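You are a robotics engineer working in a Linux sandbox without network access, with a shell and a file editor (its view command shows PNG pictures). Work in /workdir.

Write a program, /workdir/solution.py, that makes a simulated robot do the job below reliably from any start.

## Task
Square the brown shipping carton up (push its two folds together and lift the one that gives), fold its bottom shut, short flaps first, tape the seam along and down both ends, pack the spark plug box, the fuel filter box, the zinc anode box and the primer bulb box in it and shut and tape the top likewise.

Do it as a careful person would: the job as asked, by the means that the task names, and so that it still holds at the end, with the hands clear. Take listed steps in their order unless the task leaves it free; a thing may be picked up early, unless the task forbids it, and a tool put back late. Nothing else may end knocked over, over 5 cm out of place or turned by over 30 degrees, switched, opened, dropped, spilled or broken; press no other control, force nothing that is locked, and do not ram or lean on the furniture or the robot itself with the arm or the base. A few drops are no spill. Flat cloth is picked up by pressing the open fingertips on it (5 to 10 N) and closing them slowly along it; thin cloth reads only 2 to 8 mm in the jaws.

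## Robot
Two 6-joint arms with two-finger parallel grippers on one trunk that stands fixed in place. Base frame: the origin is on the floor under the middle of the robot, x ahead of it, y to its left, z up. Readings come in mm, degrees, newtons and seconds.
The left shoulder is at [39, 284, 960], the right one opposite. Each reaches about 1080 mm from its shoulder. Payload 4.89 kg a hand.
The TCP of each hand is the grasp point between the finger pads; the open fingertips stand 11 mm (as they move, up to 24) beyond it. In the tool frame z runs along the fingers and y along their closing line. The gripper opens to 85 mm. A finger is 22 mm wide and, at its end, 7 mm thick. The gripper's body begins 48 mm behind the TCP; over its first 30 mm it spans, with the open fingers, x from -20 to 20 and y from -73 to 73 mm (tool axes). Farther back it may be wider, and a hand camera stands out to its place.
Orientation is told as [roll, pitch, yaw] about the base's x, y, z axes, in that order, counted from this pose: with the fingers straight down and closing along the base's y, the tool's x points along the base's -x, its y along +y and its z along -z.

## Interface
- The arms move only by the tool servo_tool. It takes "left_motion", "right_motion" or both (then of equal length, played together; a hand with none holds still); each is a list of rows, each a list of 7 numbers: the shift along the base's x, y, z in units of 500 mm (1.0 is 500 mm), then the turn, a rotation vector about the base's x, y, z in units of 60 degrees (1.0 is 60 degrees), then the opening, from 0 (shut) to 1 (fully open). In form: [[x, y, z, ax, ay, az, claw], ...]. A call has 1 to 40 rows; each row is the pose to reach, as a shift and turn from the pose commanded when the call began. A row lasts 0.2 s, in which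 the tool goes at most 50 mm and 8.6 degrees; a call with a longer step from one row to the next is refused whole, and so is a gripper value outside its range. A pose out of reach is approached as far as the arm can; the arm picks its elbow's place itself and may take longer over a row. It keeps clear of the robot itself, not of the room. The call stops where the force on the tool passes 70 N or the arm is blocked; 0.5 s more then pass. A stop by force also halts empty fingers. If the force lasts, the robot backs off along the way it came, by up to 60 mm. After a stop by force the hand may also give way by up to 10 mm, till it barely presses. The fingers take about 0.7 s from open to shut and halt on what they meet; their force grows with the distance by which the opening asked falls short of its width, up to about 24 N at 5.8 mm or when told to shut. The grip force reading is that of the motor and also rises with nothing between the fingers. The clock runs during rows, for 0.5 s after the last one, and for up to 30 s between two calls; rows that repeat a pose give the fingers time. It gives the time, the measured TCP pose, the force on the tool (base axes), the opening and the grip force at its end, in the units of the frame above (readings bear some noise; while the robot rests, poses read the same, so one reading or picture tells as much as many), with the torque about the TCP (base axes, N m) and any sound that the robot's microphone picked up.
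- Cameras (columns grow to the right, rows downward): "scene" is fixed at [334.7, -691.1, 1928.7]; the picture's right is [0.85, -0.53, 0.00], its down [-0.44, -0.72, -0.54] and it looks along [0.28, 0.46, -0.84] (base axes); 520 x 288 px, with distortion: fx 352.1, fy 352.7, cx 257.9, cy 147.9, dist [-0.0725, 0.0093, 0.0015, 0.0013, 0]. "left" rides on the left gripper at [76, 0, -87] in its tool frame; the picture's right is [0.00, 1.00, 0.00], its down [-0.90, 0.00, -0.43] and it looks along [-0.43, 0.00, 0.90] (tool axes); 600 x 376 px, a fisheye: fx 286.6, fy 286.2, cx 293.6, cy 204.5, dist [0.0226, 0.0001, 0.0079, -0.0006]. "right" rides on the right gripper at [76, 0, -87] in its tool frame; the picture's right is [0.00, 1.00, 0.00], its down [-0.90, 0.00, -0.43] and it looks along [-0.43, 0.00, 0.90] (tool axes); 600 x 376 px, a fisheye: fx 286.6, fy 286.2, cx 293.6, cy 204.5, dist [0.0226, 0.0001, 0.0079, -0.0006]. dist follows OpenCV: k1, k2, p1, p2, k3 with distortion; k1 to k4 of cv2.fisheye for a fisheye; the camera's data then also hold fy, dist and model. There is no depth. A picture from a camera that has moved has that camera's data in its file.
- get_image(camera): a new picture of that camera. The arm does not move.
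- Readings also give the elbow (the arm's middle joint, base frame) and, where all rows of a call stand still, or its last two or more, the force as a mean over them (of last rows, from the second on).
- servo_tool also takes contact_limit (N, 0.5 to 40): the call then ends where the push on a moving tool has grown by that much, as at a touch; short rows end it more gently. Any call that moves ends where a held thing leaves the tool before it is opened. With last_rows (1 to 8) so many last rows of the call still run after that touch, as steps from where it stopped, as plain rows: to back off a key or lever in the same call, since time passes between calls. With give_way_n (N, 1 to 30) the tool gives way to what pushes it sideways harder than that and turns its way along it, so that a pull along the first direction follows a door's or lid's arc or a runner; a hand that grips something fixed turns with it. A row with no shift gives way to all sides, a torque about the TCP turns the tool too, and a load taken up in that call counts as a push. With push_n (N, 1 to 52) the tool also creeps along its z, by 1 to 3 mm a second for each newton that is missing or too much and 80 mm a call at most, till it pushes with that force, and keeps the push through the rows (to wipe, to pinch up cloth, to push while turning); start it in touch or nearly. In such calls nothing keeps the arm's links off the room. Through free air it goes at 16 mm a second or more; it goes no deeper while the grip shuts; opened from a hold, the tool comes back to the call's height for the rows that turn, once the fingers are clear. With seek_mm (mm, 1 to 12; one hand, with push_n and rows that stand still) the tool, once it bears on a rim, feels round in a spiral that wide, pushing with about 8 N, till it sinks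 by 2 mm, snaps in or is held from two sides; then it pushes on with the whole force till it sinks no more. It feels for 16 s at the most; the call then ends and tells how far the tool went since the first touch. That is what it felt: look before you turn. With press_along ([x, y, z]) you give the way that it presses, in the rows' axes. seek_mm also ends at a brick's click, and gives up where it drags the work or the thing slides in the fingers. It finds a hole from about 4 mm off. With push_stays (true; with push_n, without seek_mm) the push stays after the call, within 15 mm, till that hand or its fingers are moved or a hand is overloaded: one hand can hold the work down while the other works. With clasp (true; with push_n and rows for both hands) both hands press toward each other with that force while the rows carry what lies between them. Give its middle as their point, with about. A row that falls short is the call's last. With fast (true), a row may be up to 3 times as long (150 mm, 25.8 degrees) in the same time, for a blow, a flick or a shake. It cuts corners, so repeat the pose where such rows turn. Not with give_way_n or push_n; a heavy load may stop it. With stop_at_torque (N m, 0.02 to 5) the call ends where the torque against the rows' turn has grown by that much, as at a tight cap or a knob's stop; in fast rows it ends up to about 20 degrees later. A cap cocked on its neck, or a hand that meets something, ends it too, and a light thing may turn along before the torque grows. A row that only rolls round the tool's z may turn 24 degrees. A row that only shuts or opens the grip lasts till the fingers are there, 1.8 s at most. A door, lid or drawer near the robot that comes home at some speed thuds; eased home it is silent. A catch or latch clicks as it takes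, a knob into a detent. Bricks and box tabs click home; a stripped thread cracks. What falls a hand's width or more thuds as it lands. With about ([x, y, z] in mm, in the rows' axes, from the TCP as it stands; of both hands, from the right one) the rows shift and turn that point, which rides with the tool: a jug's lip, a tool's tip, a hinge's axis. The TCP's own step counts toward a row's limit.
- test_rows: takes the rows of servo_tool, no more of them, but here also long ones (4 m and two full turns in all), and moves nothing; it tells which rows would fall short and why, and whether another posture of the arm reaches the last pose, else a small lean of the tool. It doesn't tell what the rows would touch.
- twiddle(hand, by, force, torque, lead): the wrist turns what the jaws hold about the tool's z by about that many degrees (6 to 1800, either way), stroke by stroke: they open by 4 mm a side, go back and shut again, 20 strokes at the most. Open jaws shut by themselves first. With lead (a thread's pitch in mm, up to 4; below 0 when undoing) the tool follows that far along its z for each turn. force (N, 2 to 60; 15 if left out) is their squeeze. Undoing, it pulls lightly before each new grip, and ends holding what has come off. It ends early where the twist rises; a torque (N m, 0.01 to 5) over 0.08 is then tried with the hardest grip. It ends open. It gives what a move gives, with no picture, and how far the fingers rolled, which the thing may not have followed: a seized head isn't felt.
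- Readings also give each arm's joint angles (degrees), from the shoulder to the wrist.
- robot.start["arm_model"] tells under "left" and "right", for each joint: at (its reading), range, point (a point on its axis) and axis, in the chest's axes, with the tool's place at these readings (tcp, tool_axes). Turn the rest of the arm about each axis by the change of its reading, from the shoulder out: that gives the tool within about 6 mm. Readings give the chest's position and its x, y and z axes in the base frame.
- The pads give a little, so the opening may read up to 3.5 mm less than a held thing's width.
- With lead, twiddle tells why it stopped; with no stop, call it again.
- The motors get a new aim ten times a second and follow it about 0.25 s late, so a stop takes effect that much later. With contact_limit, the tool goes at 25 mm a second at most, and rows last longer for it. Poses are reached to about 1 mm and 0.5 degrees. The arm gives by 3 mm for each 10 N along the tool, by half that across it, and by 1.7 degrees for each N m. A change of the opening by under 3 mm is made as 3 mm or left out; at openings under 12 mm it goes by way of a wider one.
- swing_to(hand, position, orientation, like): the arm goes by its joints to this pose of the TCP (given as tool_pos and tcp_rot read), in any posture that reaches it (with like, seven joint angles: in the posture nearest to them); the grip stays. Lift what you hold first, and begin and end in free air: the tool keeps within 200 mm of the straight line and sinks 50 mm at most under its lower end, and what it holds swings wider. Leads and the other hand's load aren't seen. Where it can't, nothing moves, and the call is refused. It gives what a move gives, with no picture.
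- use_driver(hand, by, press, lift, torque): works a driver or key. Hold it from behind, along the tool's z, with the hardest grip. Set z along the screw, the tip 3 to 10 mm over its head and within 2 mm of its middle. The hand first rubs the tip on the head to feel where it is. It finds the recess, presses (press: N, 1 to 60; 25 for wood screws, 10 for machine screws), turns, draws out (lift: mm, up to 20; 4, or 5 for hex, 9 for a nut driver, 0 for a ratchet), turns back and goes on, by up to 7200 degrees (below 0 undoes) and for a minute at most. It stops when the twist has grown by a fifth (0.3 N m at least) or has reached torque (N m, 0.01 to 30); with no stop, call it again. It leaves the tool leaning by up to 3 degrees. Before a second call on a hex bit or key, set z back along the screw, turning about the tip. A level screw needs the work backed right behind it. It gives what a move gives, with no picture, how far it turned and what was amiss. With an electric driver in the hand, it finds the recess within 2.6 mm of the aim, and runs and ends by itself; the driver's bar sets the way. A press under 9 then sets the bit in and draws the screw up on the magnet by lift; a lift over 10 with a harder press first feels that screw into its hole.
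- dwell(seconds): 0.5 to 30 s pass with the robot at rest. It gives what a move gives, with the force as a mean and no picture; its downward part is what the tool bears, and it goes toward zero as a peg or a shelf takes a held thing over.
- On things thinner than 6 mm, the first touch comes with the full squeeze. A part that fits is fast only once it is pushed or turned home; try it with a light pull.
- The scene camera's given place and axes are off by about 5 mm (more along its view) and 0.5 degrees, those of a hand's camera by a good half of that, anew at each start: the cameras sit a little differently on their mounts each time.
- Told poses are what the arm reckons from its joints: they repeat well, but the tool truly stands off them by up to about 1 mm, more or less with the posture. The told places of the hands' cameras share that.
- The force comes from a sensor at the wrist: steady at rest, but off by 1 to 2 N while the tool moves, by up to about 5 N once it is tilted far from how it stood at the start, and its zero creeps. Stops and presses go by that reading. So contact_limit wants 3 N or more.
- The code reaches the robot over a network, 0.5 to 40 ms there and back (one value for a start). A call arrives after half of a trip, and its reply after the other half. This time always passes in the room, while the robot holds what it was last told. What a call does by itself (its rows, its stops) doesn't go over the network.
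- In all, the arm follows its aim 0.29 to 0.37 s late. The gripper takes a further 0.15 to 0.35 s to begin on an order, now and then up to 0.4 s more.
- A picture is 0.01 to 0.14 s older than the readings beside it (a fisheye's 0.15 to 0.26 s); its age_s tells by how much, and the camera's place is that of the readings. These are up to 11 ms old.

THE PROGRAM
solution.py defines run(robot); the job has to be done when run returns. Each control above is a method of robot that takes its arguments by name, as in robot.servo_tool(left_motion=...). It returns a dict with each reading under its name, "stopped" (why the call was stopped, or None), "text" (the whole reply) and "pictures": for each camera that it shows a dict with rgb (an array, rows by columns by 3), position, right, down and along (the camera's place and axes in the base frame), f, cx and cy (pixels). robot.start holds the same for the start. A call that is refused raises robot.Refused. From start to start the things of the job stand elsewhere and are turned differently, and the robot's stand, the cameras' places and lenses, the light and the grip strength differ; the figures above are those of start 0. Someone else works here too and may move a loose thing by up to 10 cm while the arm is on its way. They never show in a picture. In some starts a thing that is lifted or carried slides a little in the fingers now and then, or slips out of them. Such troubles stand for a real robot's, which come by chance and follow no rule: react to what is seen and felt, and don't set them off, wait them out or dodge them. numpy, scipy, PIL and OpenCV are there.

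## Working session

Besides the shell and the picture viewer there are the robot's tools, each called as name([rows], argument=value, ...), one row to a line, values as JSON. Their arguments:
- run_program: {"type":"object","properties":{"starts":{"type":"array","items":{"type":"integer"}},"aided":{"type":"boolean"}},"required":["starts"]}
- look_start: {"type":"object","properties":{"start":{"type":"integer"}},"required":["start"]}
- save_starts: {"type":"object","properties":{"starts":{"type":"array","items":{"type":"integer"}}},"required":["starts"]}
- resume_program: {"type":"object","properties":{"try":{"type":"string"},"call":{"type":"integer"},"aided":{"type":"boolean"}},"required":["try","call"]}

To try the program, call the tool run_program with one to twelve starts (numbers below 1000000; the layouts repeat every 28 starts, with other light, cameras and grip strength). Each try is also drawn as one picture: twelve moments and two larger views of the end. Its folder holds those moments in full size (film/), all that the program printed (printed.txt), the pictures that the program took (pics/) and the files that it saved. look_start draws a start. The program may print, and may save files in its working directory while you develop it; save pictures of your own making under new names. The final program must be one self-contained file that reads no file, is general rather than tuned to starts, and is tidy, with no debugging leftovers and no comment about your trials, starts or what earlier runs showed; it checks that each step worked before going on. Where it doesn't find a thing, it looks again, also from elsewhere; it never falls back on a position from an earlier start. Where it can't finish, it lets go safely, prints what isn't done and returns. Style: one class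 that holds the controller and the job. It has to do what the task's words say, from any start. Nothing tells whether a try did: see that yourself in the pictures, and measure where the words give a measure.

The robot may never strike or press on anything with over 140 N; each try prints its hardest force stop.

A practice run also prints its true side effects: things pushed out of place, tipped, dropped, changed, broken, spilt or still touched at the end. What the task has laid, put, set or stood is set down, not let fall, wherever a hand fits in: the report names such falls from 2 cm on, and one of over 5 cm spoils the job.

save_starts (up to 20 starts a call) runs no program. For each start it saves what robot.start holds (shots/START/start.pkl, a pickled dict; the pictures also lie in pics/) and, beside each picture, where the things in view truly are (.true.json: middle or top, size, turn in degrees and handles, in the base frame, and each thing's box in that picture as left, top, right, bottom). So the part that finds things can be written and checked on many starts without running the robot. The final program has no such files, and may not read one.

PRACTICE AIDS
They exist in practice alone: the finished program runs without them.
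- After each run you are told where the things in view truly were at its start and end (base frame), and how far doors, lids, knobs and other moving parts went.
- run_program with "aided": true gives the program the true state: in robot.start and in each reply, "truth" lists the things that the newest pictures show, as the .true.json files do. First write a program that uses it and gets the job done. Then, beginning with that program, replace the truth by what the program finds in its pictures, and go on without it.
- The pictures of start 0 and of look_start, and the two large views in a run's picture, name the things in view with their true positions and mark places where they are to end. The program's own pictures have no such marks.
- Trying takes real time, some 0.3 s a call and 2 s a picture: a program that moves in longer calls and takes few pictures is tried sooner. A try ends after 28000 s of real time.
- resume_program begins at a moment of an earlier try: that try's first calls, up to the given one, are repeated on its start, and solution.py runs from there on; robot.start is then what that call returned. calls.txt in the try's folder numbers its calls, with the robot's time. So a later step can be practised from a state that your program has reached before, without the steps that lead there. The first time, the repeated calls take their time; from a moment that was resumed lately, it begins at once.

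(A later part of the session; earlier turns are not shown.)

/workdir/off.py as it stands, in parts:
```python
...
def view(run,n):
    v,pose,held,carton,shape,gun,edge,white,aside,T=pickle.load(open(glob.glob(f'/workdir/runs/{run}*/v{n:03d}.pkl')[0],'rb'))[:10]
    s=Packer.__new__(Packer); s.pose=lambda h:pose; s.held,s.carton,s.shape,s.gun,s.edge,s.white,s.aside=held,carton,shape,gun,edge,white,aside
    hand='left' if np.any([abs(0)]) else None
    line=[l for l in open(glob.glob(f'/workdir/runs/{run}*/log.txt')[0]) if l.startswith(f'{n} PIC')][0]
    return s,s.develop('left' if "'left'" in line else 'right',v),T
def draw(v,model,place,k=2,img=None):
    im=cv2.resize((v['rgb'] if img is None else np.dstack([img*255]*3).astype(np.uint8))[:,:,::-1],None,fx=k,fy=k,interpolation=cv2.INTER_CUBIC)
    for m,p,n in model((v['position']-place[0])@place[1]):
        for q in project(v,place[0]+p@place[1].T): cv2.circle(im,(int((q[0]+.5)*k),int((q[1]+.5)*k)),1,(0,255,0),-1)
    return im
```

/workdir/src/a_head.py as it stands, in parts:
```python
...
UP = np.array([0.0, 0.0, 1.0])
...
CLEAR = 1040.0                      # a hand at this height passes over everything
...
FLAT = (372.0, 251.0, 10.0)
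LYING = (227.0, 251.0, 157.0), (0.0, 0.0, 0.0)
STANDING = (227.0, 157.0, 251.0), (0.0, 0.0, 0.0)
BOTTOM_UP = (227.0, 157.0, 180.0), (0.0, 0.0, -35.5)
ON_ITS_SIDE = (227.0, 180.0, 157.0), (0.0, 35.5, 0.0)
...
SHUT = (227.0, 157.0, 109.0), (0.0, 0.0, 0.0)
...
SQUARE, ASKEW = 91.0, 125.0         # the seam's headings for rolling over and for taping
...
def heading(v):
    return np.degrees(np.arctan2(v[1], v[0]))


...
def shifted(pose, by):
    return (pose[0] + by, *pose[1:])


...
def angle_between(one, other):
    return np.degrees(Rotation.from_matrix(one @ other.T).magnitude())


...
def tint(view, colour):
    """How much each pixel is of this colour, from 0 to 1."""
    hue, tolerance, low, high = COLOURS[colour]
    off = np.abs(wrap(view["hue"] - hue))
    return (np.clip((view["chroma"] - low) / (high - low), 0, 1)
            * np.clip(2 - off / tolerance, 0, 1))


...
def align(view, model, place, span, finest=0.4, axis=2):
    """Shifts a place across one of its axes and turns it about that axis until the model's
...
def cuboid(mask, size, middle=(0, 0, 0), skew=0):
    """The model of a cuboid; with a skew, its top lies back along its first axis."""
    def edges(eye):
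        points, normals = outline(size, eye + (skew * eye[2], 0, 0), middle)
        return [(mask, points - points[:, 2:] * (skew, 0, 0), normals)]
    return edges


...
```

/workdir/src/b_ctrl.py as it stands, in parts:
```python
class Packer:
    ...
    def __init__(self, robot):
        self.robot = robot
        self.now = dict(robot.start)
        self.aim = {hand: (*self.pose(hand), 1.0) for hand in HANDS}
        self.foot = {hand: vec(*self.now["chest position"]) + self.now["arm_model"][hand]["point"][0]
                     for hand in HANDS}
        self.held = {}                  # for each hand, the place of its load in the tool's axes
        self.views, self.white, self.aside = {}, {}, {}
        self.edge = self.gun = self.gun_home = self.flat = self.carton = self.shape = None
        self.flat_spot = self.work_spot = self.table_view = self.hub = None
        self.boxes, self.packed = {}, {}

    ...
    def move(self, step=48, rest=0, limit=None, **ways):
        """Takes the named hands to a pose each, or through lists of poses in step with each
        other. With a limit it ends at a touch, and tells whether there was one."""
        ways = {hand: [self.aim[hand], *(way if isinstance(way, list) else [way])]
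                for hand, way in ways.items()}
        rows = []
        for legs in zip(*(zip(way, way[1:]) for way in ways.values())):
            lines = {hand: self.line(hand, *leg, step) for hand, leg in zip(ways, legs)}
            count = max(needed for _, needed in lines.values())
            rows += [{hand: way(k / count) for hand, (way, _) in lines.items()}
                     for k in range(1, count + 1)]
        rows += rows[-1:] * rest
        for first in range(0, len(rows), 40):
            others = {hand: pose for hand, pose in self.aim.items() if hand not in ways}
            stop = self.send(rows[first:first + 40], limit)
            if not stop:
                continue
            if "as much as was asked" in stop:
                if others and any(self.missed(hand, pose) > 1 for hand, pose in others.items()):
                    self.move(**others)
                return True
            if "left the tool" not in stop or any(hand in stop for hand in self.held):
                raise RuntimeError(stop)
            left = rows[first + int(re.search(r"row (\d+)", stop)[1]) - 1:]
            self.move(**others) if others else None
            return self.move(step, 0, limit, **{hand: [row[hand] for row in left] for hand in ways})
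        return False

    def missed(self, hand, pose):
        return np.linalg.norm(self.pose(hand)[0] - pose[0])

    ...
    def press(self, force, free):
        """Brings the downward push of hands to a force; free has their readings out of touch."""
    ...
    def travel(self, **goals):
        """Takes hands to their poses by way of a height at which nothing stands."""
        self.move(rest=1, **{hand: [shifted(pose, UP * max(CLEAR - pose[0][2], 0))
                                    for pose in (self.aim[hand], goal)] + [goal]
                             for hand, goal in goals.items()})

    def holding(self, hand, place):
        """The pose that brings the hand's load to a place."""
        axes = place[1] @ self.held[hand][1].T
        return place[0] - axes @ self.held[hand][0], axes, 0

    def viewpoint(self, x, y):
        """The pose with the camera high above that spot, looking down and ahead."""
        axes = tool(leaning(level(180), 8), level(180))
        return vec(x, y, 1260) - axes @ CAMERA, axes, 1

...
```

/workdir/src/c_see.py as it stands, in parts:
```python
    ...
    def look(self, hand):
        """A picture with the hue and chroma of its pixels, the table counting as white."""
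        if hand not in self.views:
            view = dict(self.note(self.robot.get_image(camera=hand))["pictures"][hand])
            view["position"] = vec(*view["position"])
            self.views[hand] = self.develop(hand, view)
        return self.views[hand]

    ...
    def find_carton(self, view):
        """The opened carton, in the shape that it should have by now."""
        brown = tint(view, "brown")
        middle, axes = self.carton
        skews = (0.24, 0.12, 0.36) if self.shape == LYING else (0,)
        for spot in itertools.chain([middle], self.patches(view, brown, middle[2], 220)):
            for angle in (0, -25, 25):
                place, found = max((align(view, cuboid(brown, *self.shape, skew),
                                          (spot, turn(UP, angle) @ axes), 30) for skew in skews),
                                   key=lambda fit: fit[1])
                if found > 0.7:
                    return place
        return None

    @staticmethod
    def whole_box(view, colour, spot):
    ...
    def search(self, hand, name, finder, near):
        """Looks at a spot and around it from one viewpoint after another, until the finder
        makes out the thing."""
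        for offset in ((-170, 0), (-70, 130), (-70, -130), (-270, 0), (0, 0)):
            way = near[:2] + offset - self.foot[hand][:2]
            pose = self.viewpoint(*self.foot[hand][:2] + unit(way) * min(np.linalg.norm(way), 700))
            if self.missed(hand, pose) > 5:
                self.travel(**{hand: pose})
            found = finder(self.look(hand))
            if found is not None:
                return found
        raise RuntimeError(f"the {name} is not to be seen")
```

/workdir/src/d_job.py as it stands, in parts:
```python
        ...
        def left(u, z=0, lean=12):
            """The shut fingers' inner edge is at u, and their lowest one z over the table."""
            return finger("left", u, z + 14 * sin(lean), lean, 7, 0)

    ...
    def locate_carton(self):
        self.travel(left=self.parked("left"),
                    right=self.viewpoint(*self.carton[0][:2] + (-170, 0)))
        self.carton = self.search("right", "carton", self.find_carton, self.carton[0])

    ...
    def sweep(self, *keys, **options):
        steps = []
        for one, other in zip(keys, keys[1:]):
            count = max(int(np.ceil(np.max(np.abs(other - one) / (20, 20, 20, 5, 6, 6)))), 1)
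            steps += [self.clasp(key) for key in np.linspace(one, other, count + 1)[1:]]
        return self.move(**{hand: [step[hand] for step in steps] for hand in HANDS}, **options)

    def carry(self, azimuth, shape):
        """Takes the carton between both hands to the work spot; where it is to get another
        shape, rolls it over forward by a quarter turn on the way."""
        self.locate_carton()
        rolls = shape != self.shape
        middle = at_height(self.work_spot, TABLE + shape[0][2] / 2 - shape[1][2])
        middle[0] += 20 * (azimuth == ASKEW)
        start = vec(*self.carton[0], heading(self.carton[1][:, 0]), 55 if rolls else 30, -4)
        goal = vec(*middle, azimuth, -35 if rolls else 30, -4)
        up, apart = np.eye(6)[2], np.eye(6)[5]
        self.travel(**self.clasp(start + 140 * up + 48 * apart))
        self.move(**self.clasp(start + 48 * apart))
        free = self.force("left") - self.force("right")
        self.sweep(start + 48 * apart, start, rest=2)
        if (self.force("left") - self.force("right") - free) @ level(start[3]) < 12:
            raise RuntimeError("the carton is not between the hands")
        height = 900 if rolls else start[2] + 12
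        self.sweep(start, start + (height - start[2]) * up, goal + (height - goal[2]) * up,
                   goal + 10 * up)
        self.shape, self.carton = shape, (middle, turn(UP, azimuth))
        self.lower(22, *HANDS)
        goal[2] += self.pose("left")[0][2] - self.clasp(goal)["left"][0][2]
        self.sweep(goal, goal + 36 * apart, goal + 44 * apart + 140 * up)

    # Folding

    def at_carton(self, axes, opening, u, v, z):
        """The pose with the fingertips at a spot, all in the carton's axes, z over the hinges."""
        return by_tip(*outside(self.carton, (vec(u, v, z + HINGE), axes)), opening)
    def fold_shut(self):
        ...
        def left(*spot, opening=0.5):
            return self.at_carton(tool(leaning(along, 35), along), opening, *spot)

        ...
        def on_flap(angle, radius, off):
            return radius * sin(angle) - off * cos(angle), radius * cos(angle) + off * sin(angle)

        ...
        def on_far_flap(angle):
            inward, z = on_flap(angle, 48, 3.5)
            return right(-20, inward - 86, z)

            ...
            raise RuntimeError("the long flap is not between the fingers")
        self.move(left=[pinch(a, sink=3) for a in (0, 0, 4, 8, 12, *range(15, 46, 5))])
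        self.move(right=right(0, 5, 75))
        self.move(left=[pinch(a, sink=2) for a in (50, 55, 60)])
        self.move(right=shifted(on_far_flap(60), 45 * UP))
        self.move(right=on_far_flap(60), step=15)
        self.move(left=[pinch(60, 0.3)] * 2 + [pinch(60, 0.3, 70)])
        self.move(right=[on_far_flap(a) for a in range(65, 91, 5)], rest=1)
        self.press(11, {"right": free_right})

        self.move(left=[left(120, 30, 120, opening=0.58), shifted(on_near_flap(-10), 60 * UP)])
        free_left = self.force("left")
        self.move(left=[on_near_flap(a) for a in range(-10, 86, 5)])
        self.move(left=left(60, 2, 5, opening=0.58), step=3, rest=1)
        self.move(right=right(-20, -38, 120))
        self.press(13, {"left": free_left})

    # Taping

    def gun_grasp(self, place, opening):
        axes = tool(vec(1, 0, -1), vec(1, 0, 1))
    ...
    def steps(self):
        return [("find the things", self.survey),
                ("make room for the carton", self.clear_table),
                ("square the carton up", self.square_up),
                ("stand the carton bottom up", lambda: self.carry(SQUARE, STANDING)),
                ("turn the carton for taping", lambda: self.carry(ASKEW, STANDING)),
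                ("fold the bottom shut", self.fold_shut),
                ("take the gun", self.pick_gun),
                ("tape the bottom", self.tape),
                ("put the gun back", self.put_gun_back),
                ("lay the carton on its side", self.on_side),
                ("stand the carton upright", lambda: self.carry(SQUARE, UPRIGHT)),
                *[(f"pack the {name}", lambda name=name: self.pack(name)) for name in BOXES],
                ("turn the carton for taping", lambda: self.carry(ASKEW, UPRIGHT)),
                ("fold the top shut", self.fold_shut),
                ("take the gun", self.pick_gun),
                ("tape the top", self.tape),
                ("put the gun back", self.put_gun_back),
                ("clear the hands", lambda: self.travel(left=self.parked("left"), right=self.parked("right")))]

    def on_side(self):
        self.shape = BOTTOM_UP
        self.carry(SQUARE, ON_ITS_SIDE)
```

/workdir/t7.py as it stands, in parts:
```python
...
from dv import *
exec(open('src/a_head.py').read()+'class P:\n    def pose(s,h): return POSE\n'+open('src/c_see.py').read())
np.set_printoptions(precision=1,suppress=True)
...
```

```bash
cd /workdir && cat dev_tail.py mk.py lg.sh off.py
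```

```text
# ---- dev only
import pickle, base64, traceback, time as _time
np.set_printoptions(precision=1, suppress=True, linewidth=200)
class Counting:
    def __init__(s, robot, n): s.r = robot; s.n = n; s.start = robot.start; s.Refused = robot.Refused
    def __getattr__(s, name):
        f = getattr(s.r, name)
        def call(**kw):
            o = f(**kw); s.n += 1
            return o
        return call
class Dev(Packer):
    def __init__(s, robot):
        s.truth = {}; s.logf = open('log.txt', 'w')
        Packer.__init__(s, robot); s.see_truth(robot.start)
    def see_truth(s, o):
        t = o.get('truth')
        if t:
            for x in (t['things'] if isinstance(t, dict) else t): s.truth[x['name']] = x
    def log(s, *a): print(*a, file=s.logf, flush=True)
    def ang(s):
        g = lambda n: f"{s.truth['brown shipping carton '+n]['now']:.0f}" if 'brown shipping carton '+n in s.truth else '-'
        c = s.truth.get('brown shipping carton', {})
        return ','.join('%.0f' % v for v in c.get('centre', [])) + f" {c.get('yaw')} {c.get('tilt')} W" + g('left wall') + ' B' + ','.join(g(a+' bottom flap') for a in ('left','right','front','back')) + ' T' + ','.join(g(a+' top flap') for a in ('left','right','front','back'))
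    def note(s, o):
        Packer.note(s, o); s.see_truth(o)
        fr = [f.name + ':%d' % f.lineno for f in traceback.extract_stack() if f.filename.endswith('solution.py') and f.name not in ('note','send','move','run','<lambda>','nudge','work','attempt','<module>')]
        f = lambda v, k=0: ','.join(f'{a:.{k}f}' for a in v)
        extra = ' '.join(l for l in o['text'].split('\n') if l.startswith('heard'))
        if o.get('pictures') and 'look' in fr[-1]: s.log(s.robot.n, 'PIC', list(o['pictures']), '>'.join(fr[-3:-1]))
        else: s.log(s.robot.n, 't%.0f' % o['time'], '>'.join(fr[-2:]), *[f"{h[0].upper()} {f(o[h+'_tool_pos'])} F {f(o[h+'_ft_force'],1)} g{o[h+'_grip_width']:.0f}" for h in HANDS], '|', s.ang() if s.truth else '', extra, ('STOP ' + o['stopped'][:70]) if o.get('stopped') else '')
        return o
    def develop(s, hand, view):
        pickle.dump((dict(view), s.pose(hand), s.held, s.carton, s.shape, s.gun, s.edge, s.white, s.aside, dict(s.truth)), open('v%03d.pkl' % s.robot.n, 'wb'))
        return Packer.develop(s, hand, view)
    def find_carton(s, view):
        r = Packer.find_carton(s, view); s.log('   carton', None if r is None else (r[0], round(heading(r[1][:, 0]), 1)), 'expected', s.carton[0], s.ang()); return r
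    def find_flat_carton(s, view):
        r = Packer.find_flat_carton(s, view); s.log('   flat', None if r is None else (r[0], round(heading(r[1][:, 0]), 1)), s.ang()); return r
    def find_box(s, view, name):
        r = Packer.find_box(s, view, name); t = s.truth.get(name, {}); s.log('   ', name, None if r is None else (r[0][0], round(heading(r[0][1][:, 0]), 1), r[1]), t.get('centre'), t.get('yaw')); return r
    def check_gun(s):
        r = Packer.check_gun(s); p = outside(s.pose('right'), s.held['right']); t = s.truth.get('red tape gun', {})
        s.log('   gun angle %.1f' % r, 'middle', p[0], 'tilt %.1f' % np.degrees(np.arccos(p[1][2, 2])), t.get('centre'), t.get('tilt')); return r
    def dump(s, k):
        d = {a: b for a, b in s.__dict__.items() if a not in ('robot', 'logf', 'views')}
        d['now'] = {a: b for a, b in s.now.items() if a not in ('pictures', 'truth')}
        pickle.dump((k, s.robot.n, d), open('state%02d.pkl' % k, 'wb'))
        s.log('== step', k, 'call', s.robot.n, 't', s.now['time'])
    def steps(s):
        def wrapped(k, name, step):
            def go():
                if k not in s.dumped: s.dump(k); s.dumped.add(k)
                s.log('--', name); step()
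            return name, go
        s.dumped = set(); all_ = Packer.steps(s)
        return [wrapped(k, *st) for k, st in enumerate(all_)][s.first:LAST]
def run(robot):
    k, n, d = pickle.loads(base64.b64decode(STATE)) if STATE else (0, 0, {})
    r = Counting(robot, n); r.start = {**d.get('now', {}), **robot.start}
    s = Dev(r); now = s.now; s.__dict__.update(d); s.now = now; s.first = k
    try:
        if hasattr(s, 'work') and not PLAIN: s.work()
        else:
            for name, step in s.steps(): step()
        s.dump(LAST or 99)
    except Exception as e:
        s.log(traceback.format_exc()); print('FAILED', repr(e), 'call', r.n)
    print('calls', r.n, 't', s.now['time'], s.ang())
#!/usr/bin/env python3
"""mk.py [final] | [last=N] [from=RUN:STEP] [plain=1]"""
import sys,glob,base64,pickle
a=dict(x.split('=') if '=' in x else (x,1) for x in sys.argv[1:])
src=''.join(open(f).read() for f in sorted(glob.glob('/workdir/src/*.py')))
if 'final' not in a:
    st=''
    if 'from' in a:
        r,k=a['from'].split(':'); f=glob.glob(f'/workdir/runs/{r}*/state{int(k):02d}.pkl')[0]; b=open(f,'rb').read(); st=base64.b64encode(b).decode(); print(f,'resume at call',pickle.loads(b)[1])
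    src+=open('/workdir/dev_tail.py').read()+f"\nLAST={a.get('last','None')}\nPLAIN={a.get('plain',0)}\nSTATE='{st}'\n"
compile(src,'s','exec'); open('/workdir/solution.py','w').write(src)
#!/bin/bash
# lg.sh [run prefix] from to : show log lines
d=$(ls -d /workdir/runs/$1* | tail -1); awk -v a=${2:-0} -v b=${3:-9999} '$1 ~ /^[0-9]+$/ {n=$1} n>=a && n<=b' $d/log.txt | sed 's/brown shipping //; s/np.float64//g; s/array//g' | cut -c1-${4:-200}
"""offline helper: from off import *; s,v,T=view('032',80)"""
import glob,pickle,numpy as np
exec(''.join(open(f).read() for f in sorted(glob.glob('/workdir/src/*.py'))))
np.set_printoptions(precision=1,suppress=True,linewidth=200)
def view(run,n):
    v,pose,held,carton,shape,gun,edge,white,aside,T=pickle.load(open(glob.glob(f'/workdir/runs/{run}*/v{n:03d}.pkl')[0],'rb'))[:10]
    s=Packer.__new__(Packer); s.pose=lambda h:pose; s.held,s.carton,s.shape,s.gun,s.edge,s.white,s.aside=held,carton,shape,gun,edge,white,aside
    hand='left' if np.any([abs(0)]) else None
    line=[l for l in open(glob.glob(f'/workdir/runs/{run}*/log.txt')[0]) if l.startswith(f'{n} PIC')][0]
    return s,s.develop('left' if "'left'" in line else 'right',v),T
def draw(v,model,place,k=2,img=None):
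    im=cv2.resize((v['rgb'] if img is None else np.dstack([img*255]*3).astype(np.uint8))[:,:,::-1],None,fx=k,fy=k,interpolation=cv2.INTER_CUBIC)
    for m,p,n in model((v['position']-place[0])@place[1]):
        for q in project(v,place[0]+p@place[1].T): cv2.circle(im,(int((q[0]+.5)*k),int((q[1]+.5)*k)),1,(0,255,0),-1)
    return im
```

```bash
cd /workdir && ls runs | tail -8 && ./lg.sh 033 78 135 230
```

```text
028_start4
028_start5
028_start9
029_start20
030_start20
031_start20
032_start20
033_start20
78 t170 go:1126>square_up:787 L 734,202,872 F 1.1,-1.7,0.5 g0 R 736,-171,916 F -2.9,-1.4,8.1 g23 | 775,-45,742 -90.0 0 W81 B0,-,0,0 T0,-,0,0  
79 t172 go:1126>square_up:788 L 734,202,871 F 1.1,-1.6,0.4 g0 R 736,-185,952 F -0.1,0.0,-0.5 g22 | 775,-45,742 -90.0 0 W77 B0,-,0,0 T0,-,0,0  
80 t175 locate_carton:797>travel:376 L 628,400,1185 F 0.7,0.1,-0.3 g85 R 652,-62,1184 F -0.7,0.3,-0.3 g85 | 775,-45,742 -90.0 0 W77 B0,-,0,0 T0,-,0,0  
81 PIC ['right'] locate_carton:799>search:540
   carton None expected [735.3 -63.  818.5] 775,-45,742 -90.0 0 W77 B0,-0,0,0 T0,-0,0,0
82 t179 search:539>travel:376 L 627,400,1185 F 0.7,0.5,-0.5 g85 R 693,19,1184 F -0.4,0.1,-0.2 g85 | 775,-45,742 -90.0 0 W77 B0,-0,0,0 T0,-0,0,0  
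83 PIC ['right'] locate_carton:799>search:540
   carton (([735.5, -53.3, 818.5]), (89.8)) expected [735.3 -63.  818.5] 732,-42,742 -90.0 0 W77 B0,-0,0,0 T0,-0,0,0
== step 3 call 83 t 178.9
-- stand the carton bottom up
84 t181 locate_carton:797>travel:376 L 627,400,1185 F 0.4,0.4,-0.7 g85 R 653,-53,1184 F -0.6,0.0,-0.7 g85 | 732,-42,742 -90.0 0 W77 B0,-0,0,0 T0,-0,0,0  
85 PIC ['right'] locate_carton:799>search:540
   carton None expected [735.5 -53.3 818.5] 732,-42,742 -90.0 0 W77 B0,-0,0,0 T0,-0,0,0
86 t185 search:539>travel:376 L 627,400,1185 F 0.3,0.5,-0.5 g85 R 689,24,1184 F -1.2,-0.1,-0.6 g85 | 732,-42,742 -90.0 0 W77 B0,-0,0,0 T0,-0,0,0  
87 PIC ['right'] locate_carton:799>search:540
   carton (([735.6, -52.5, 818.5]), (89.9)) expected [735.5 -53.3 818.5] 732,-42,742 -90.0 0 W77 B0,-0,0,0 T0,-0,0,0
88 t190 carry:830>travel:376 L 730,124,963 F 1.7,1.0,-0.4 g55 R 729,-229,963 F -1.6,-1.0,-2.9 g55 | 732,-42,742 -90.0 0 W77 B0,-0,0,0 T0,-0,0,0  
89 t191 go:1126>carry:831 L 730,125,823 F 1.8,0.9,-0.4 g55 R 729,-230,823 F -1.3,-1.0,-3.0 g55 | 732,-42,742 -90.0 0 W77 B0,-0,0,0 T0,-0,0,0  
90 t193 carry:833>sweep:818 L 730,82,823 F 1.2,15.6,0.7 g56 R 730,-187,824 F -2.4,-14.7,-1.5 g56 | 732,-52,742 -90.0 0 W90 B0,-0,0,0 T0,-0,0,0  
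91 t198 carry:837>sweep:818 L 723,-16,882 F -1.0,10.9,1.6 g56 R 728,-284,882 F 1.3,-15.3,-1.4 g56 | 643,-151,879 -89.0 90 W90 B0,-0,0,0 T0,-0,0,0  
92 t200 carry:840>lower:361 L 723,-15,868 F -1.2,-0.4,2.1 g55 R 728,-284,869 F 0.8,-4.1,-1.4 g56 | 643,-151,866 -89.0 90 W90 B0,-0,0,0 T0,-0,0,0  STOP stopped in row 8 (left hand): the force on the tool changed by as much
93 t204 carry:842>sweep:818 L 721,23,1008 F -1.1,-2.8,1.6 g55 R 728,-323,1008 F 0.8,-1.3,-1.4 g55 | 643,-151,866 -89.0 90 W90 B0,-0,0,0 T0,-0,0,0  
== step 4 call 93 t 203.8
-- turn the carton for taping
94 t207 locate_carton:797>travel:376 L 627,400,1185 F 0.9,0.4,-0.3 g85 R 638,-150,1185 F -0.9,0.3,-0.4 g85 | 643,-151,866 -89.0 90 W90 B0,-0,0,0 T0,-0,0,0  
95 PIC ['right'] locate_carton:799>search:540
   carton (([ 726.1, -149.6,  865.5]), (91.2)) expected [ 720.  -150.   865.5] 643,-151,866 -89.0 90 W90 B0,-0,0,0 T0,-0,0,0
96 t212 carry:830>travel:376 L 719,27,1012 F 1.7,0.0,0.2 g55 R 726,-327,1012 F -1.3,-0.5,-1.5 g55 | 643,-151,866 -89.0 90 W90 B0,-0,0,0 T0,-0,0,0  
97 t213 go:1126>carry:831 L 719,27,873 F 1.4,-0.2,-0.1 g55 R 725,-326,873 F -1.8,-1.2,-1.3 g55 | 643,-151,866 -89.0 90 W90 B0,-0,0,0 T0,-0,0,0  
98 t216 carry:833>sweep:818 L 720,-16,872 F 1.0,16.6,-1.3 g56 R 725,-284,872 F -1.4,-16.9,-2.5 g56 | 643,-152,867 -89.0 90 W90 B0,-0,0,0 T0,-0,0,0  
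99 t218 carry:837>sweep:818 L 660,-44,881 F -7.6,15.2,-2.4 g56 R 814,-263,884 F 9.0,-14.5,-1.7 g56 | 671,-199,877 -55.0 90 W90 B0,-0,0,0 T0,-0,0,0  
100 t220 carry:840>lower:361 L 660,-44,872 F 0.5,4.1,-0.6 g55 R 814,-264,873 F 1.5,-3.6,-2.0 g55 | 672,-199,867 -55.0 90 W90 B0,-0,0,0 T0,-0,0,0  STOP stopped in row 7 (left hand): the force on the tool changed by as much
101 t223 carry:842>sweep:818 L 638,-10,1012 F 2.3,1.8,-1.6 g55 R 836,-293,1012 F -0.1,-1.8,-1.8 g55 | 671,-198,866 -55.0 90 W90 B0,-0,0,0 T0,-0,0,0  
== step 5 call 101 t 223.2
-- fold the bottom shut
102 t228 locate_carton:797>travel:376 L 628,400,1185 F 0.2,-0.1,-0.7 g85 R 657,-149,1184 F -0.9,-0.2,-0.3 g85 | 671,-198,866 -55.0 90 W90 B0,-0,0,0 T0,-0,-0,0  
103 PIC ['right'] locate_carton:799>search:540
   carton (([ 738.7, -153.2,  865.5]), (125.6)) expected [ 740.  -150.   865.5] 671,-198,866 -55.0 90 W90 B0,-0,0,0 T0,-0,-0,0
104 t232 fold_shut:878>travel:376 L 653,-34,1044 F 1.2,0.5,-0.7 g43 R 786,-220,1037 F 0.1,-0.1,-0.5 g85 | 671,-198,866 -55.0 90 W90 B0,-0,0,0 T0,-0,-0,0  
105 t232 go:1126>fold_shut:880 L 653,-34,980 F 1.2,0.5,0.0 g43 R 786,-219,972 F -0.3,-0.1,-0.2 g85 | 671,-198,866 -55.0 90 W90 B0,-0,0,0 T0,-0,-0,0  
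106 t237 go:1126>fold_shut:882 L 693,-90,943 F -0.1,2.7,4.0 g43 R 751,-170,931 F 0.2,-0.1,4.2 g85 | 671,-199,866 -55.0 90 W90 B85,82,0,0 T0,-0,-0,0  
107 t238 go:1126>fold_shut:885 L 693,-90,942 F 1.0,1.6,3.1 g43 R 738,-153,932 F 1.0,-1.1,2.1 g85 | 671,-199,866 -55.0 90 W90 B86,84,0,0 T0,-0,-0,0  
108 t239 go:1126>fold_shut:886 L 693,-90,940 F 1.4,0.8,0.0 g43 R 738,-152,922 F -0.1,-1.9,5.5 g86 | 671,-199,866 -55.0 90 W90 B93,93,0,0 T0,-0,-0,0  
109 t241 go:1126>fold_shut:888 L 716,10,1026 F 1.7,0.5,-0.6 g43 R 738,-152,921 F -0.7,-2.6,4.8 g86 | 671,-199,866 -55.0 90 W90 B94,94,0,0 T0,-0,-0,0  
110 t242 go:1126>fold_shut:889 L 749,-36,974 F 1.5,0.7,-0.6 g43 R 738,-152,920 F -0.2,-1.0,4.9 g86 | 671,-199,866 -55.0 90 W90 B94,94,0,0 T0,-0,0,0  
111 t244 fold_shut:890>grip:357 L 749,-36,974 F -0.4,-1.3,-0.3 g4 R 738,-152,921 F 1.1,-0.1,4.2 g86 | 672,-197,866 -55.0 90 W91 B94,94,0,-0 T0,-0,0,1  
112 t247 go:1126>fold_shut:893 L 715,-59,958 F 1.2,3.2,3.3 g4 R 738,-152,920 F -0.3,-1.0,3.9 g85 | 672,-197,866 -55.0 90 W90 B94,94,0,44 T0,-0,0,0  
113 t248 go:1126>fold_shut:894 L 715,-59,958 F 1.8,3.4,2.9 g4 R 734,-156,1002 F -0.1,0.1,-0.5 g85 | 673,-197,866 -55.0 90 W90 B87,86,0,44 T0,-0,0,0  
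114 t250 go:1126>fold_shut:895 L 708,-65,946 F 2.1,3.9,2.6 g4 R 734,-156,1002 F 0.0,0.0,-0.6 g85 | 672,-197,866 -55.0 90 W90 B88,88,0,59 T0,-0,0,0  
115 t251 go:1126>fold_shut:896 L 707,-65,946 F 1.6,2.4,2.2 g4 R 787,-142,999 F -0.6,-0.7,-0.1 g85 | 672,-197,866 -55.0 90 W90 B88,88,0,59 T0,-0,1,0  
116 t252 go:1126>fold_shut:897 L 707,-65,946 F 1.7,3.1,2.5 g4 R 787,-142,954 F -0.3,0.3,-0.5 g85 | 672,-197,866 -55.0 90 W90 B88,88,0,59 T0,-0,1,0  
117 t254 go:1126>fold_shut:898 L 644,-46,971 F 1.8,2.1,-1.8 g26 R 788,-142,957 F 1.3,0.1,3.5 g85 | 670,-199,866 -55.0 90 W90 B87,87,0,52 T0,-0,1,-1  
118 t256 go:1126>fold_shut:899 L 644,-47,971 F 1.5,2.4,-1.7 g26 R 780,-146,934 F -0.1,0.5,6.1 g86 | 671,-198,866 -55.0 90 W90 B89,89,0,83 T0,-0,1,-0  
119 t257 fold_shut:900>press:370 L 644,-47,971 F 1.6,2.3,-1.6 g26 R 781,-146,932 F -0.7,-0.1,6.4 g86 | 671,-198,866 -55.0 90 W90 B89,89,0,86 T0,-0,1,0  
120 t258 fold_shut:900>press:370 L 644,-47,971 F 1.7,2.4,-1.7 g26 R 781,-147,931 F -1.1,0.1,6.0 g86 | 671,-198,866 -55.0 90 W90 B90,90,0,88 T0,-0,1,0  
121 t259 fold_shut:900>press:370 L 644,-47,971 F 1.5,2.2,-1.7 g26 R 781,-146,929 F -0.9,-0.4,6.9 g86 | 671,-198,866 -55.0 90 W90 B90,90,0,90 T0,-0,1,0  
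122 t260 fold_shut:900>press:370 L 644,-47,970 F 1.7,2.5,-1.6 g26 R 781,-146,929 F -0.9,-0.3,9.3 g86 | 671,-197,866 -55.0 90 W90 B90,90,0,90 T0,-0,1,0  
123 t263 go:1126>fold_shut:902 L 647,-131,1046 F 0.9,0.5,-0.3 g50 R 781,-146,929 F -0.5,1.6,9.1 g86 | 672,-197,866 -55.0 90 W90 B90,90,0,90 T0,-0,1,1  
124 t268 go:1126>fold_shut:904 L 696,-96,952 F 3.0,-1.7,7.4 g50 R 781,-146,929 F -0.6,-0.2,8.7 g86 | 678,-192,866 -58.0 90 W92 B90,90,76,90 T0,-0,1,3  
125 t270 go:1126>fold_shut:905 L 697,-96,943 F 3.5,-1.3,6.6 g50 R 781,-146,929 F -1.1,-0.4,8.7 g86 | 677,-192,866 -58.0 90 W92 B90,90,88,90 T0,-0,1,3  
126 t271 go:1126>fold_shut:906 L 696,-96,944 F 2.2,-1.6,8.2 g50 R 781,-147,1047 F -0.1,-0.3,-0.6 g85 | 677,-192,866 -58.0 90 W92 B90,90,87,88 T0,-0,-0,2  
127 t273 fold_shut:907>press:370 L 697,-95,943 F 1.5,-0.6,9.4 g49 R 780,-147,1047 F 0.0,0.0,-0.6 g85 | 677,-192,866 -58.0 90 W92 B90,90,89,90 T0,-0,-0,2  
128 t274 fold_shut:907>press:370 L 697,-95,942 F 1.5,-1.2,10.7 g49 R 780,-147,1048 F 0.1,-0.4,-0.4 g85 | 677,-192,866 -58.0 90 W92 B90,90,90,90 T0,-0,-0,2  
129 t275 fold_shut:907>press:370 L 697,-95,942 F 2.1,-1.5,12.2 g49 R 780,-147,1048 F 0.1,-0.2,-0.7 g85 | 677,-192,866 -58.0 90 W92 B90,90,90,90 T0,-0,-0,2  
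== step 6 call 129 t 275.0
```

```bash
cd /workdir && cat > t11.py <<'E'
from off import *
import cv2
ims=[]
for n in (81,83,85,87):
    s,v,T=view('033',n); brown=tint(v,'brown')
    for size in ((227,251,157),(222,251,153),(218,251,153),(214,251,153)):
        out=[]
        for skew in (0.12,0.24,0.36):
            p,f=align(v,cuboid(brown,size,(0,0,0),skew),s.carton,30); out.append((round(f,2),p[0][:2].round(1).tolist(),round(heading(p[1][:,0]),1)))
        print(n,size,out)
    m=cuboid(brown,(220,251,153),(0,0,0),0.24); p,f=align(v,m,s.carton,30)
    ims.append(draw(v,m,p,2)[100:700,300:900])
cv2.imwrite('o.png',np.hstack(ims[:2]))
E
python3 t11.py
```

```text
81 (227, 251, 157) [(np.float64(0.69), [736.8, -62.0], np.float64(91.8)), (np.float64(0.61), [737.8, -57.8], np.float64(89.9)), (np.float64(0.64), [736.8, -61.7], np.float64(91.0))]
81 (222, 251, 153) [(np.float64(0.89), [736.0, -63.4], np.float64(90.2)), (np.float64(0.92), [736.4, -54.6], np.float64(90.1)), (np.float64(0.73), [736.2, -58.8], np.float64(90.7))]
81 (218, 251, 153) [(np.float64(0.9), [736.0, -63.5], np.float64(90.1)), (np.float64(0.92), [736.3, -54.4], np.float64(89.5)), (np.float64(0.74), [736.0, -56.8], np.float64(90.6))]
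81 (214, 251, 153) [(np.float64(0.81), [736.0, -61.8], np.float64(90.5)), (np.float64(0.82), [735.9, -57.6], np.float64(90.9)), (np.float64(0.77), [736.0, -48.6], np.float64(89.3))]
83 (227, 251, 157) [(np.float64(0.86), [735.5, -53.3], np.float64(89.8)), (np.float64(0.78), [735.4, -60.0], np.float64(89.7)), (np.float64(0.6), [735.7, -68.8], np.float64(89.8))]
83 (222, 251, 153) [(np.float64(0.75), [735.3, -59.5], np.float64(90.0)), (np.float64(0.81), [735.4, -56.9], np.float64(89.7)), (np.float64(0.69), [735.4, -66.0], np.float64(89.9))]
83 (218, 251, 153) [(np.float64(0.74), [735.1, -61.1], np.float64(90.2)), (np.float64(0.98), [735.5, -54.7], np.float64(89.6)), (np.float64(0.7), [735.4, -64.0], np.float64(89.8))]
83 (214, 251, 153) [(np.float64(0.69), [735.5, -44.3], np.float64(89.7)), (np.float64(0.98), [735.5, -53.8], np.float64(89.7)), (np.float64(0.7), [735.4, -61.9], np.float64(89.8))]
85 (227, 251, 157) [(np.float64(0.68), [736.7, -62.1], np.float64(91.7)), (np.float64(0.56), [737.7, -57.9], np.float64(90.0)), (np.float64(0.62), [737.3, -65.3], np.float64(91.0))]
85 (222, 251, 153) [(np.float64(0.86), [736.3, -63.5], np.float64(90.5)), (np.float64(0.84), [736.6, -54.7], np.float64(90.0)), (np.float64(0.67), [736.7, -63.1], np.float64(90.7))]
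85 (218, 251, 153) [(np.float64(0.87), [736.1, -63.7], np.float64(90.3)), (np.float64(0.89), [736.4, -54.3], np.float64(89.7)), (np.float64(0.69), [736.4, -60.9], np.float64(90.6))]
85 (214, 251, 153) [(np.float64(0.78), [736.1, -62.4], np.float64(90.6)), (np.float64(0.81), [735.7, -55.6], np.float64(90.8)), (np.float64(0.74), [735.7, -48.4], np.float64(89.4))]
87 (227, 251, 157) [(np.float64(0.81), [735.6, -52.5], np.float64(89.9)), (np.float64(0.74), [735.8, -59.6], np.float64(89.8)), (np.float64(0.62), [735.9, -68.3], np.float64(90.0))]
87 (222, 251, 153) [(np.float64(0.75), [735.6, -58.8], np.float64(90.1)), (np.float64(0.81), [735.7, -56.6], np.float64(89.7)), (np.float64(0.7), [735.7, -65.3], np.float64(89.9))]
87 (218, 251, 153) [(np.float64(0.73), [735.4, -60.3], np.float64(90.3)), (np.float64(0.97), [735.6, -54.2], np.float64(89.7)), (np.float64(0.71), [735.8, -63.5], np.float64(89.9))]
87 (214, 251, 153) [(np.float64(0.68), [735.8, -43.7], np.float64(89.8)), (np.float64(0.98), [735.6, -53.1], np.float64(89.7)), (np.float64(0.71), [736.0, -61.5], np.float64(89.8))]
```

View /workdir/o.png

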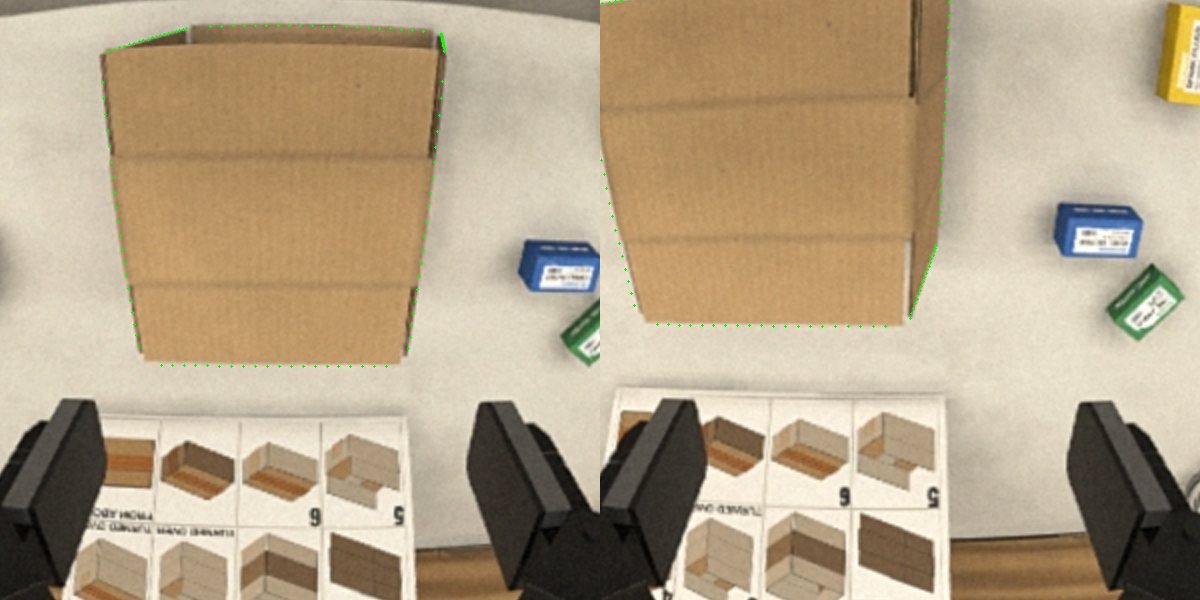

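```bash
cd /workdir && python3 - <<'E'
import re
def sub(f,a,b,n=1):
    s=open(f).read(); assert s.count(a)>=1,(f,a); open(f,'w').write(s.replace(a,b) if n==0 else s.replace(a,b,n))
sub('src/a_head.py','LYING = (227.0, 251.0, 157.0)','LYING = (218.0, 251.0, 153.0)')
sub('src/b_ctrl.py','self.flat_spot = self.work_spot = self.table_view = self.hub = None','self.flat_spot = self.work_spot = self.hub = None\n        self.bias = np.zeros(3)         # how far off its true place the carton appears')
sub('src/b_ctrl.py','''            self.move(**others) if others else None
''','''            if others:
                self.move(**others)
''')
sub('src/b_ctrl.py','''        """Takes hands to their poses by way of a height at which nothing stands."""
        self.move(rest=1, **{hand: [shifted(pose, UP * max(CLEAR - pose[0][2], 0))
                                    for pose in (self.aim[hand], goal)] + [goal]
                             for hand, goal in goals.items()})
''','''        """Takes hands to their poses by way of a height at which nothing stands."""
        self.move(rest=1, **{hand: [shifted(pose, UP * max(CLEAR - pose[0][2], 0))
                                    for pose in (self.aim[hand], goal)] + [goal]
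                             for hand, goal in goals.items() if not self.is_at(hand, goal)})

    def is_at(self, hand, pose):
        return (self.missed(hand, pose) < 10 and angle_between(self.pose(hand)[1], pose[1]) < 3
                and self.aim[hand][2] == pose[2])
''')
sub('src/c_see.py','''                if found > 0.7:
                    return place
        return None

    @staticmethod''','''                if found > 0.7:
                    return place[0] - self.bias, place[1]
        return None

    @staticmethod''')
sub('src/c_see.py','''            if self.missed(hand, pose) > 5:
                self.travel(**{hand: pose})
''','''            self.travel(**{hand: pose})
''')
sub('src/d_job.py','''        self.sweep(goal, goal + 36 * apart, goal + 44 * apart + 140 * up)
''','''        self.sweep(goal, goal + 36 * apart, goal + 44 * apart + 140 * up)
        self.locate_carton()
        if rolls and np.linalg.norm(self.carton[0] - middle) < 12:
            self.bias += self.carton[0] - middle
            self.carton = middle, self.carton[1]
''')
sub('src/d_job.py','''            inward, z = on_flap(angle, 48, 3.5)
            return left(60, 50.4 - inward, z + 6.3, opening=0.58)''','''            inward, z = on_flap(angle, np.interp(angle, (30, 80), (61, 48)), 3.5)
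            return left(60, 50.4 - inward, z + 6.3, opening=0.58)''')
sub('src/d_job.py','self.press(11, {"right": free_right})','self.press(17, {"right": free_right})')
sub('src/d_job.py','''        self.press(13, {"left": free_left})
''','''        self.press(13, {"left": free_left})
        self.shape = BOTTOM_UP if self.shape == STANDING else SHUT
        self.travel(right=self.viewpoint(*self.carton[0][:2] + (-170, -100)))
        self.carton = self.find_carton(self.look("right")) or self.carton
''')
sub('src/d_job.py','("lay the carton on its side", self.on_side)','("lay the carton on its side", lambda: self.carry(SQUARE, ON_ITS_SIDE))')
s=open('src/d_job.py').read(); s=s[:s.index('\n    def on_side')]; open('src/d_job.py','w').write(s)
E
./mk.py from=033:3 last=9 plain=1
```

```text
/workdir/runs/033_start20/state03.pkl resume at call 83
```

```bash
cd /workdir && sed -i 's/s.now = now; s.first = k$/s.now = now; s.first = k\n    if s.shape and s.shape[0] == (227.0, 251.0, 157.0): s.shape = LYING/' dev_tail.py && ./mk.py from=033:3 last=9 plain=1
```

```text
/workdir/runs/033_start20/state03.pkl resume at call 83
```

resume_program(try="033_start20", call=83, aided=true)

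```text
start 20: the program ran to its end; ended at 343 s after 88 calls; force stops 0; side effects: kit carton back bottom is still touched; kit tape gun is still touched; picture: runs/034_start20/film.png
truly, at the start (base frame, mm): brown shipping carton middle [775.0, -45.0, 742.0], turned -90.0 degrees; spark plug box middle [653.0, 298.0, 754.0], turned 78.0 degrees; brown shipping carton inside top [730.0, -45.0, 818.0], turned -90.0 degrees; fuel filter box middle [782.0, 233.0, 760.0], turned -82.0 degrees; zinc anode box middle [946.0, 152.0, 755.0], turned -36.0 degrees; primer bulb box middle [643.0, 135.0, 761.0], turned 31.0 degrees; brown shipping carton back bottom flap middle [686.0, -195.0, 751.0], turned to 0.0 degrees (shut 90.0, open 0.0); brown shipping carton back wall middle [775.0, -195.0, 751.0], turned to 178.0 degrees (shut 90.0, open 0.0); brown shipping carton front bottom flap middle [686.0, -45.0, 742.0], turned to 0.0 degrees (shut 90.0, open 0.0); brown shipping carton left bottom flap middle [690.0, -10.0, 748.0], turned to 0.0 degrees (shut 90.0, open 0.0); brown shipping carton back top flap middle [864.0, -195.0, 751.0], turned to 0.0 degrees (shut 90.0, open 0.0); brown shipping carton left wall middle [775.0, -10.0, 748.0], turned to 2.0 degrees (shut 90.0, open 0.0); red tape gun middle [794.0, -456.0, 769.0], turned 10.0 degrees; brown shipping carton front top flap middle [864.0, -45.0, 742.0], turned to 0.0 degrees (shut 90.0, open 0.0); brown shipping carton left top flap middle [860.0, -10.0, 748.0], turned to 0.0 degrees (shut 90.0, open 0.0)
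truly, at the end (base frame, mm): brown shipping carton middle [670.0, -186.0, 866.0], turned -54.0 degrees; spark plug box middle [649.0, 300.0, 754.0], turned -180.0 degrees; brown shipping carton inside top [732.0, -141.0, 911.0], turned -54.0 degrees; fuel filter box middle [834.0, 230.0, 760.0], turned -90.0 degrees; zinc anode box middle [923.0, 308.0, 755.0], turned -36.0 degrees; primer bulb box middle [633.0, 390.0, 761.0], turned 180.0 degrees; brown shipping carton back bottom flap middle [763.0, -118.0, 917.0], turned to 89.8 degrees (shut 90.0, open 0.0); brown shipping carton back wall middle [794.0, -96.0, 866.0], turned to 89.9 degrees (shut 90.0, open 0.0); red tape gun middle [638.0, -9.0, 1055.0], turned -54.0 degrees; brown shipping carton left bottom flap middle [689.0, -81.0, 913.0], turned to 89.7 degrees (shut 90.0, open 0.0); brown shipping carton front bottom flap middle [701.0, -164.0, 917.0], turned to 89.8 degrees (shut 90.0, open 0.0); brown shipping carton right bottom flap middle [775.0, -201.0, 913.0], turned to 89.7 degrees (shut 90.0, open 0.0); brown shipping carton left wall middle [667.0, -50.0, 866.0], turned to 90.1 degrees (shut 90.0, open 0.0); brown shipping carton right wall middle [798.0, -231.0, 866.0], turned to 90.1 degrees (shut 90.0, open 0.0); brown shipping carton back top flap middle [794.0, -96.0, 778.0], turned to 1.2 degrees (shut 90.0, open 0.0); brown shipping carton left top flap middle [667.0, -51.0, 781.0], turned to 0.3 degrees (shut 90.0, open 0.0)
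truly, parts that move: brown shipping carton back bottom flap turns from 90 (shut) to 0 (open) degrees: 0 at the start, -0.2 to 90.3 on the way, 89.8 at the end; brown shipping carton back wall turns from 90 (shut) to 0 (open) degrees: 178 at the start, 45 to 178 on the way, 89.9 at the end; brown shipping carton front bottom flap turns from 90 (shut) to 0 (open) degrees: 0 at the start, 0 to 90.3 on the way, 89.8 at the end; brown shipping carton left bottom flap turns from 90 (shut) to 0 (open) degrees: 0 at the start, 0 to 92.5 on the way, 89.7 at the end; brown shipping carton back top flap turns from 90 (shut) to 0 (open) degrees: 0 at the start, -1.2 to 1.2 on the way, 1.2 at the end; brown shipping carton left wall turns from 90 (shut) to 0 (open) degrees: 2 at the start, 2 to 135 on the way, 90.1 at the end; brown shipping carton front top flap turns from 90 (shut) to 0 (open) degrees: 0 at the start, -0.4 to 1.3 on the way, 1.1 at the end; brown shipping carton left top flap turns from 90 (shut) to 0 (open) degrees: 0 at the start, 0 to 0.4 on the way, 0.3 at the end
FAILED RuntimeError("a hand can't get there") call 171
calls 171 t 343.1 670,-186,866 -54.0 90 W90 B90,90,90,90 T0,-0,1,1
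```

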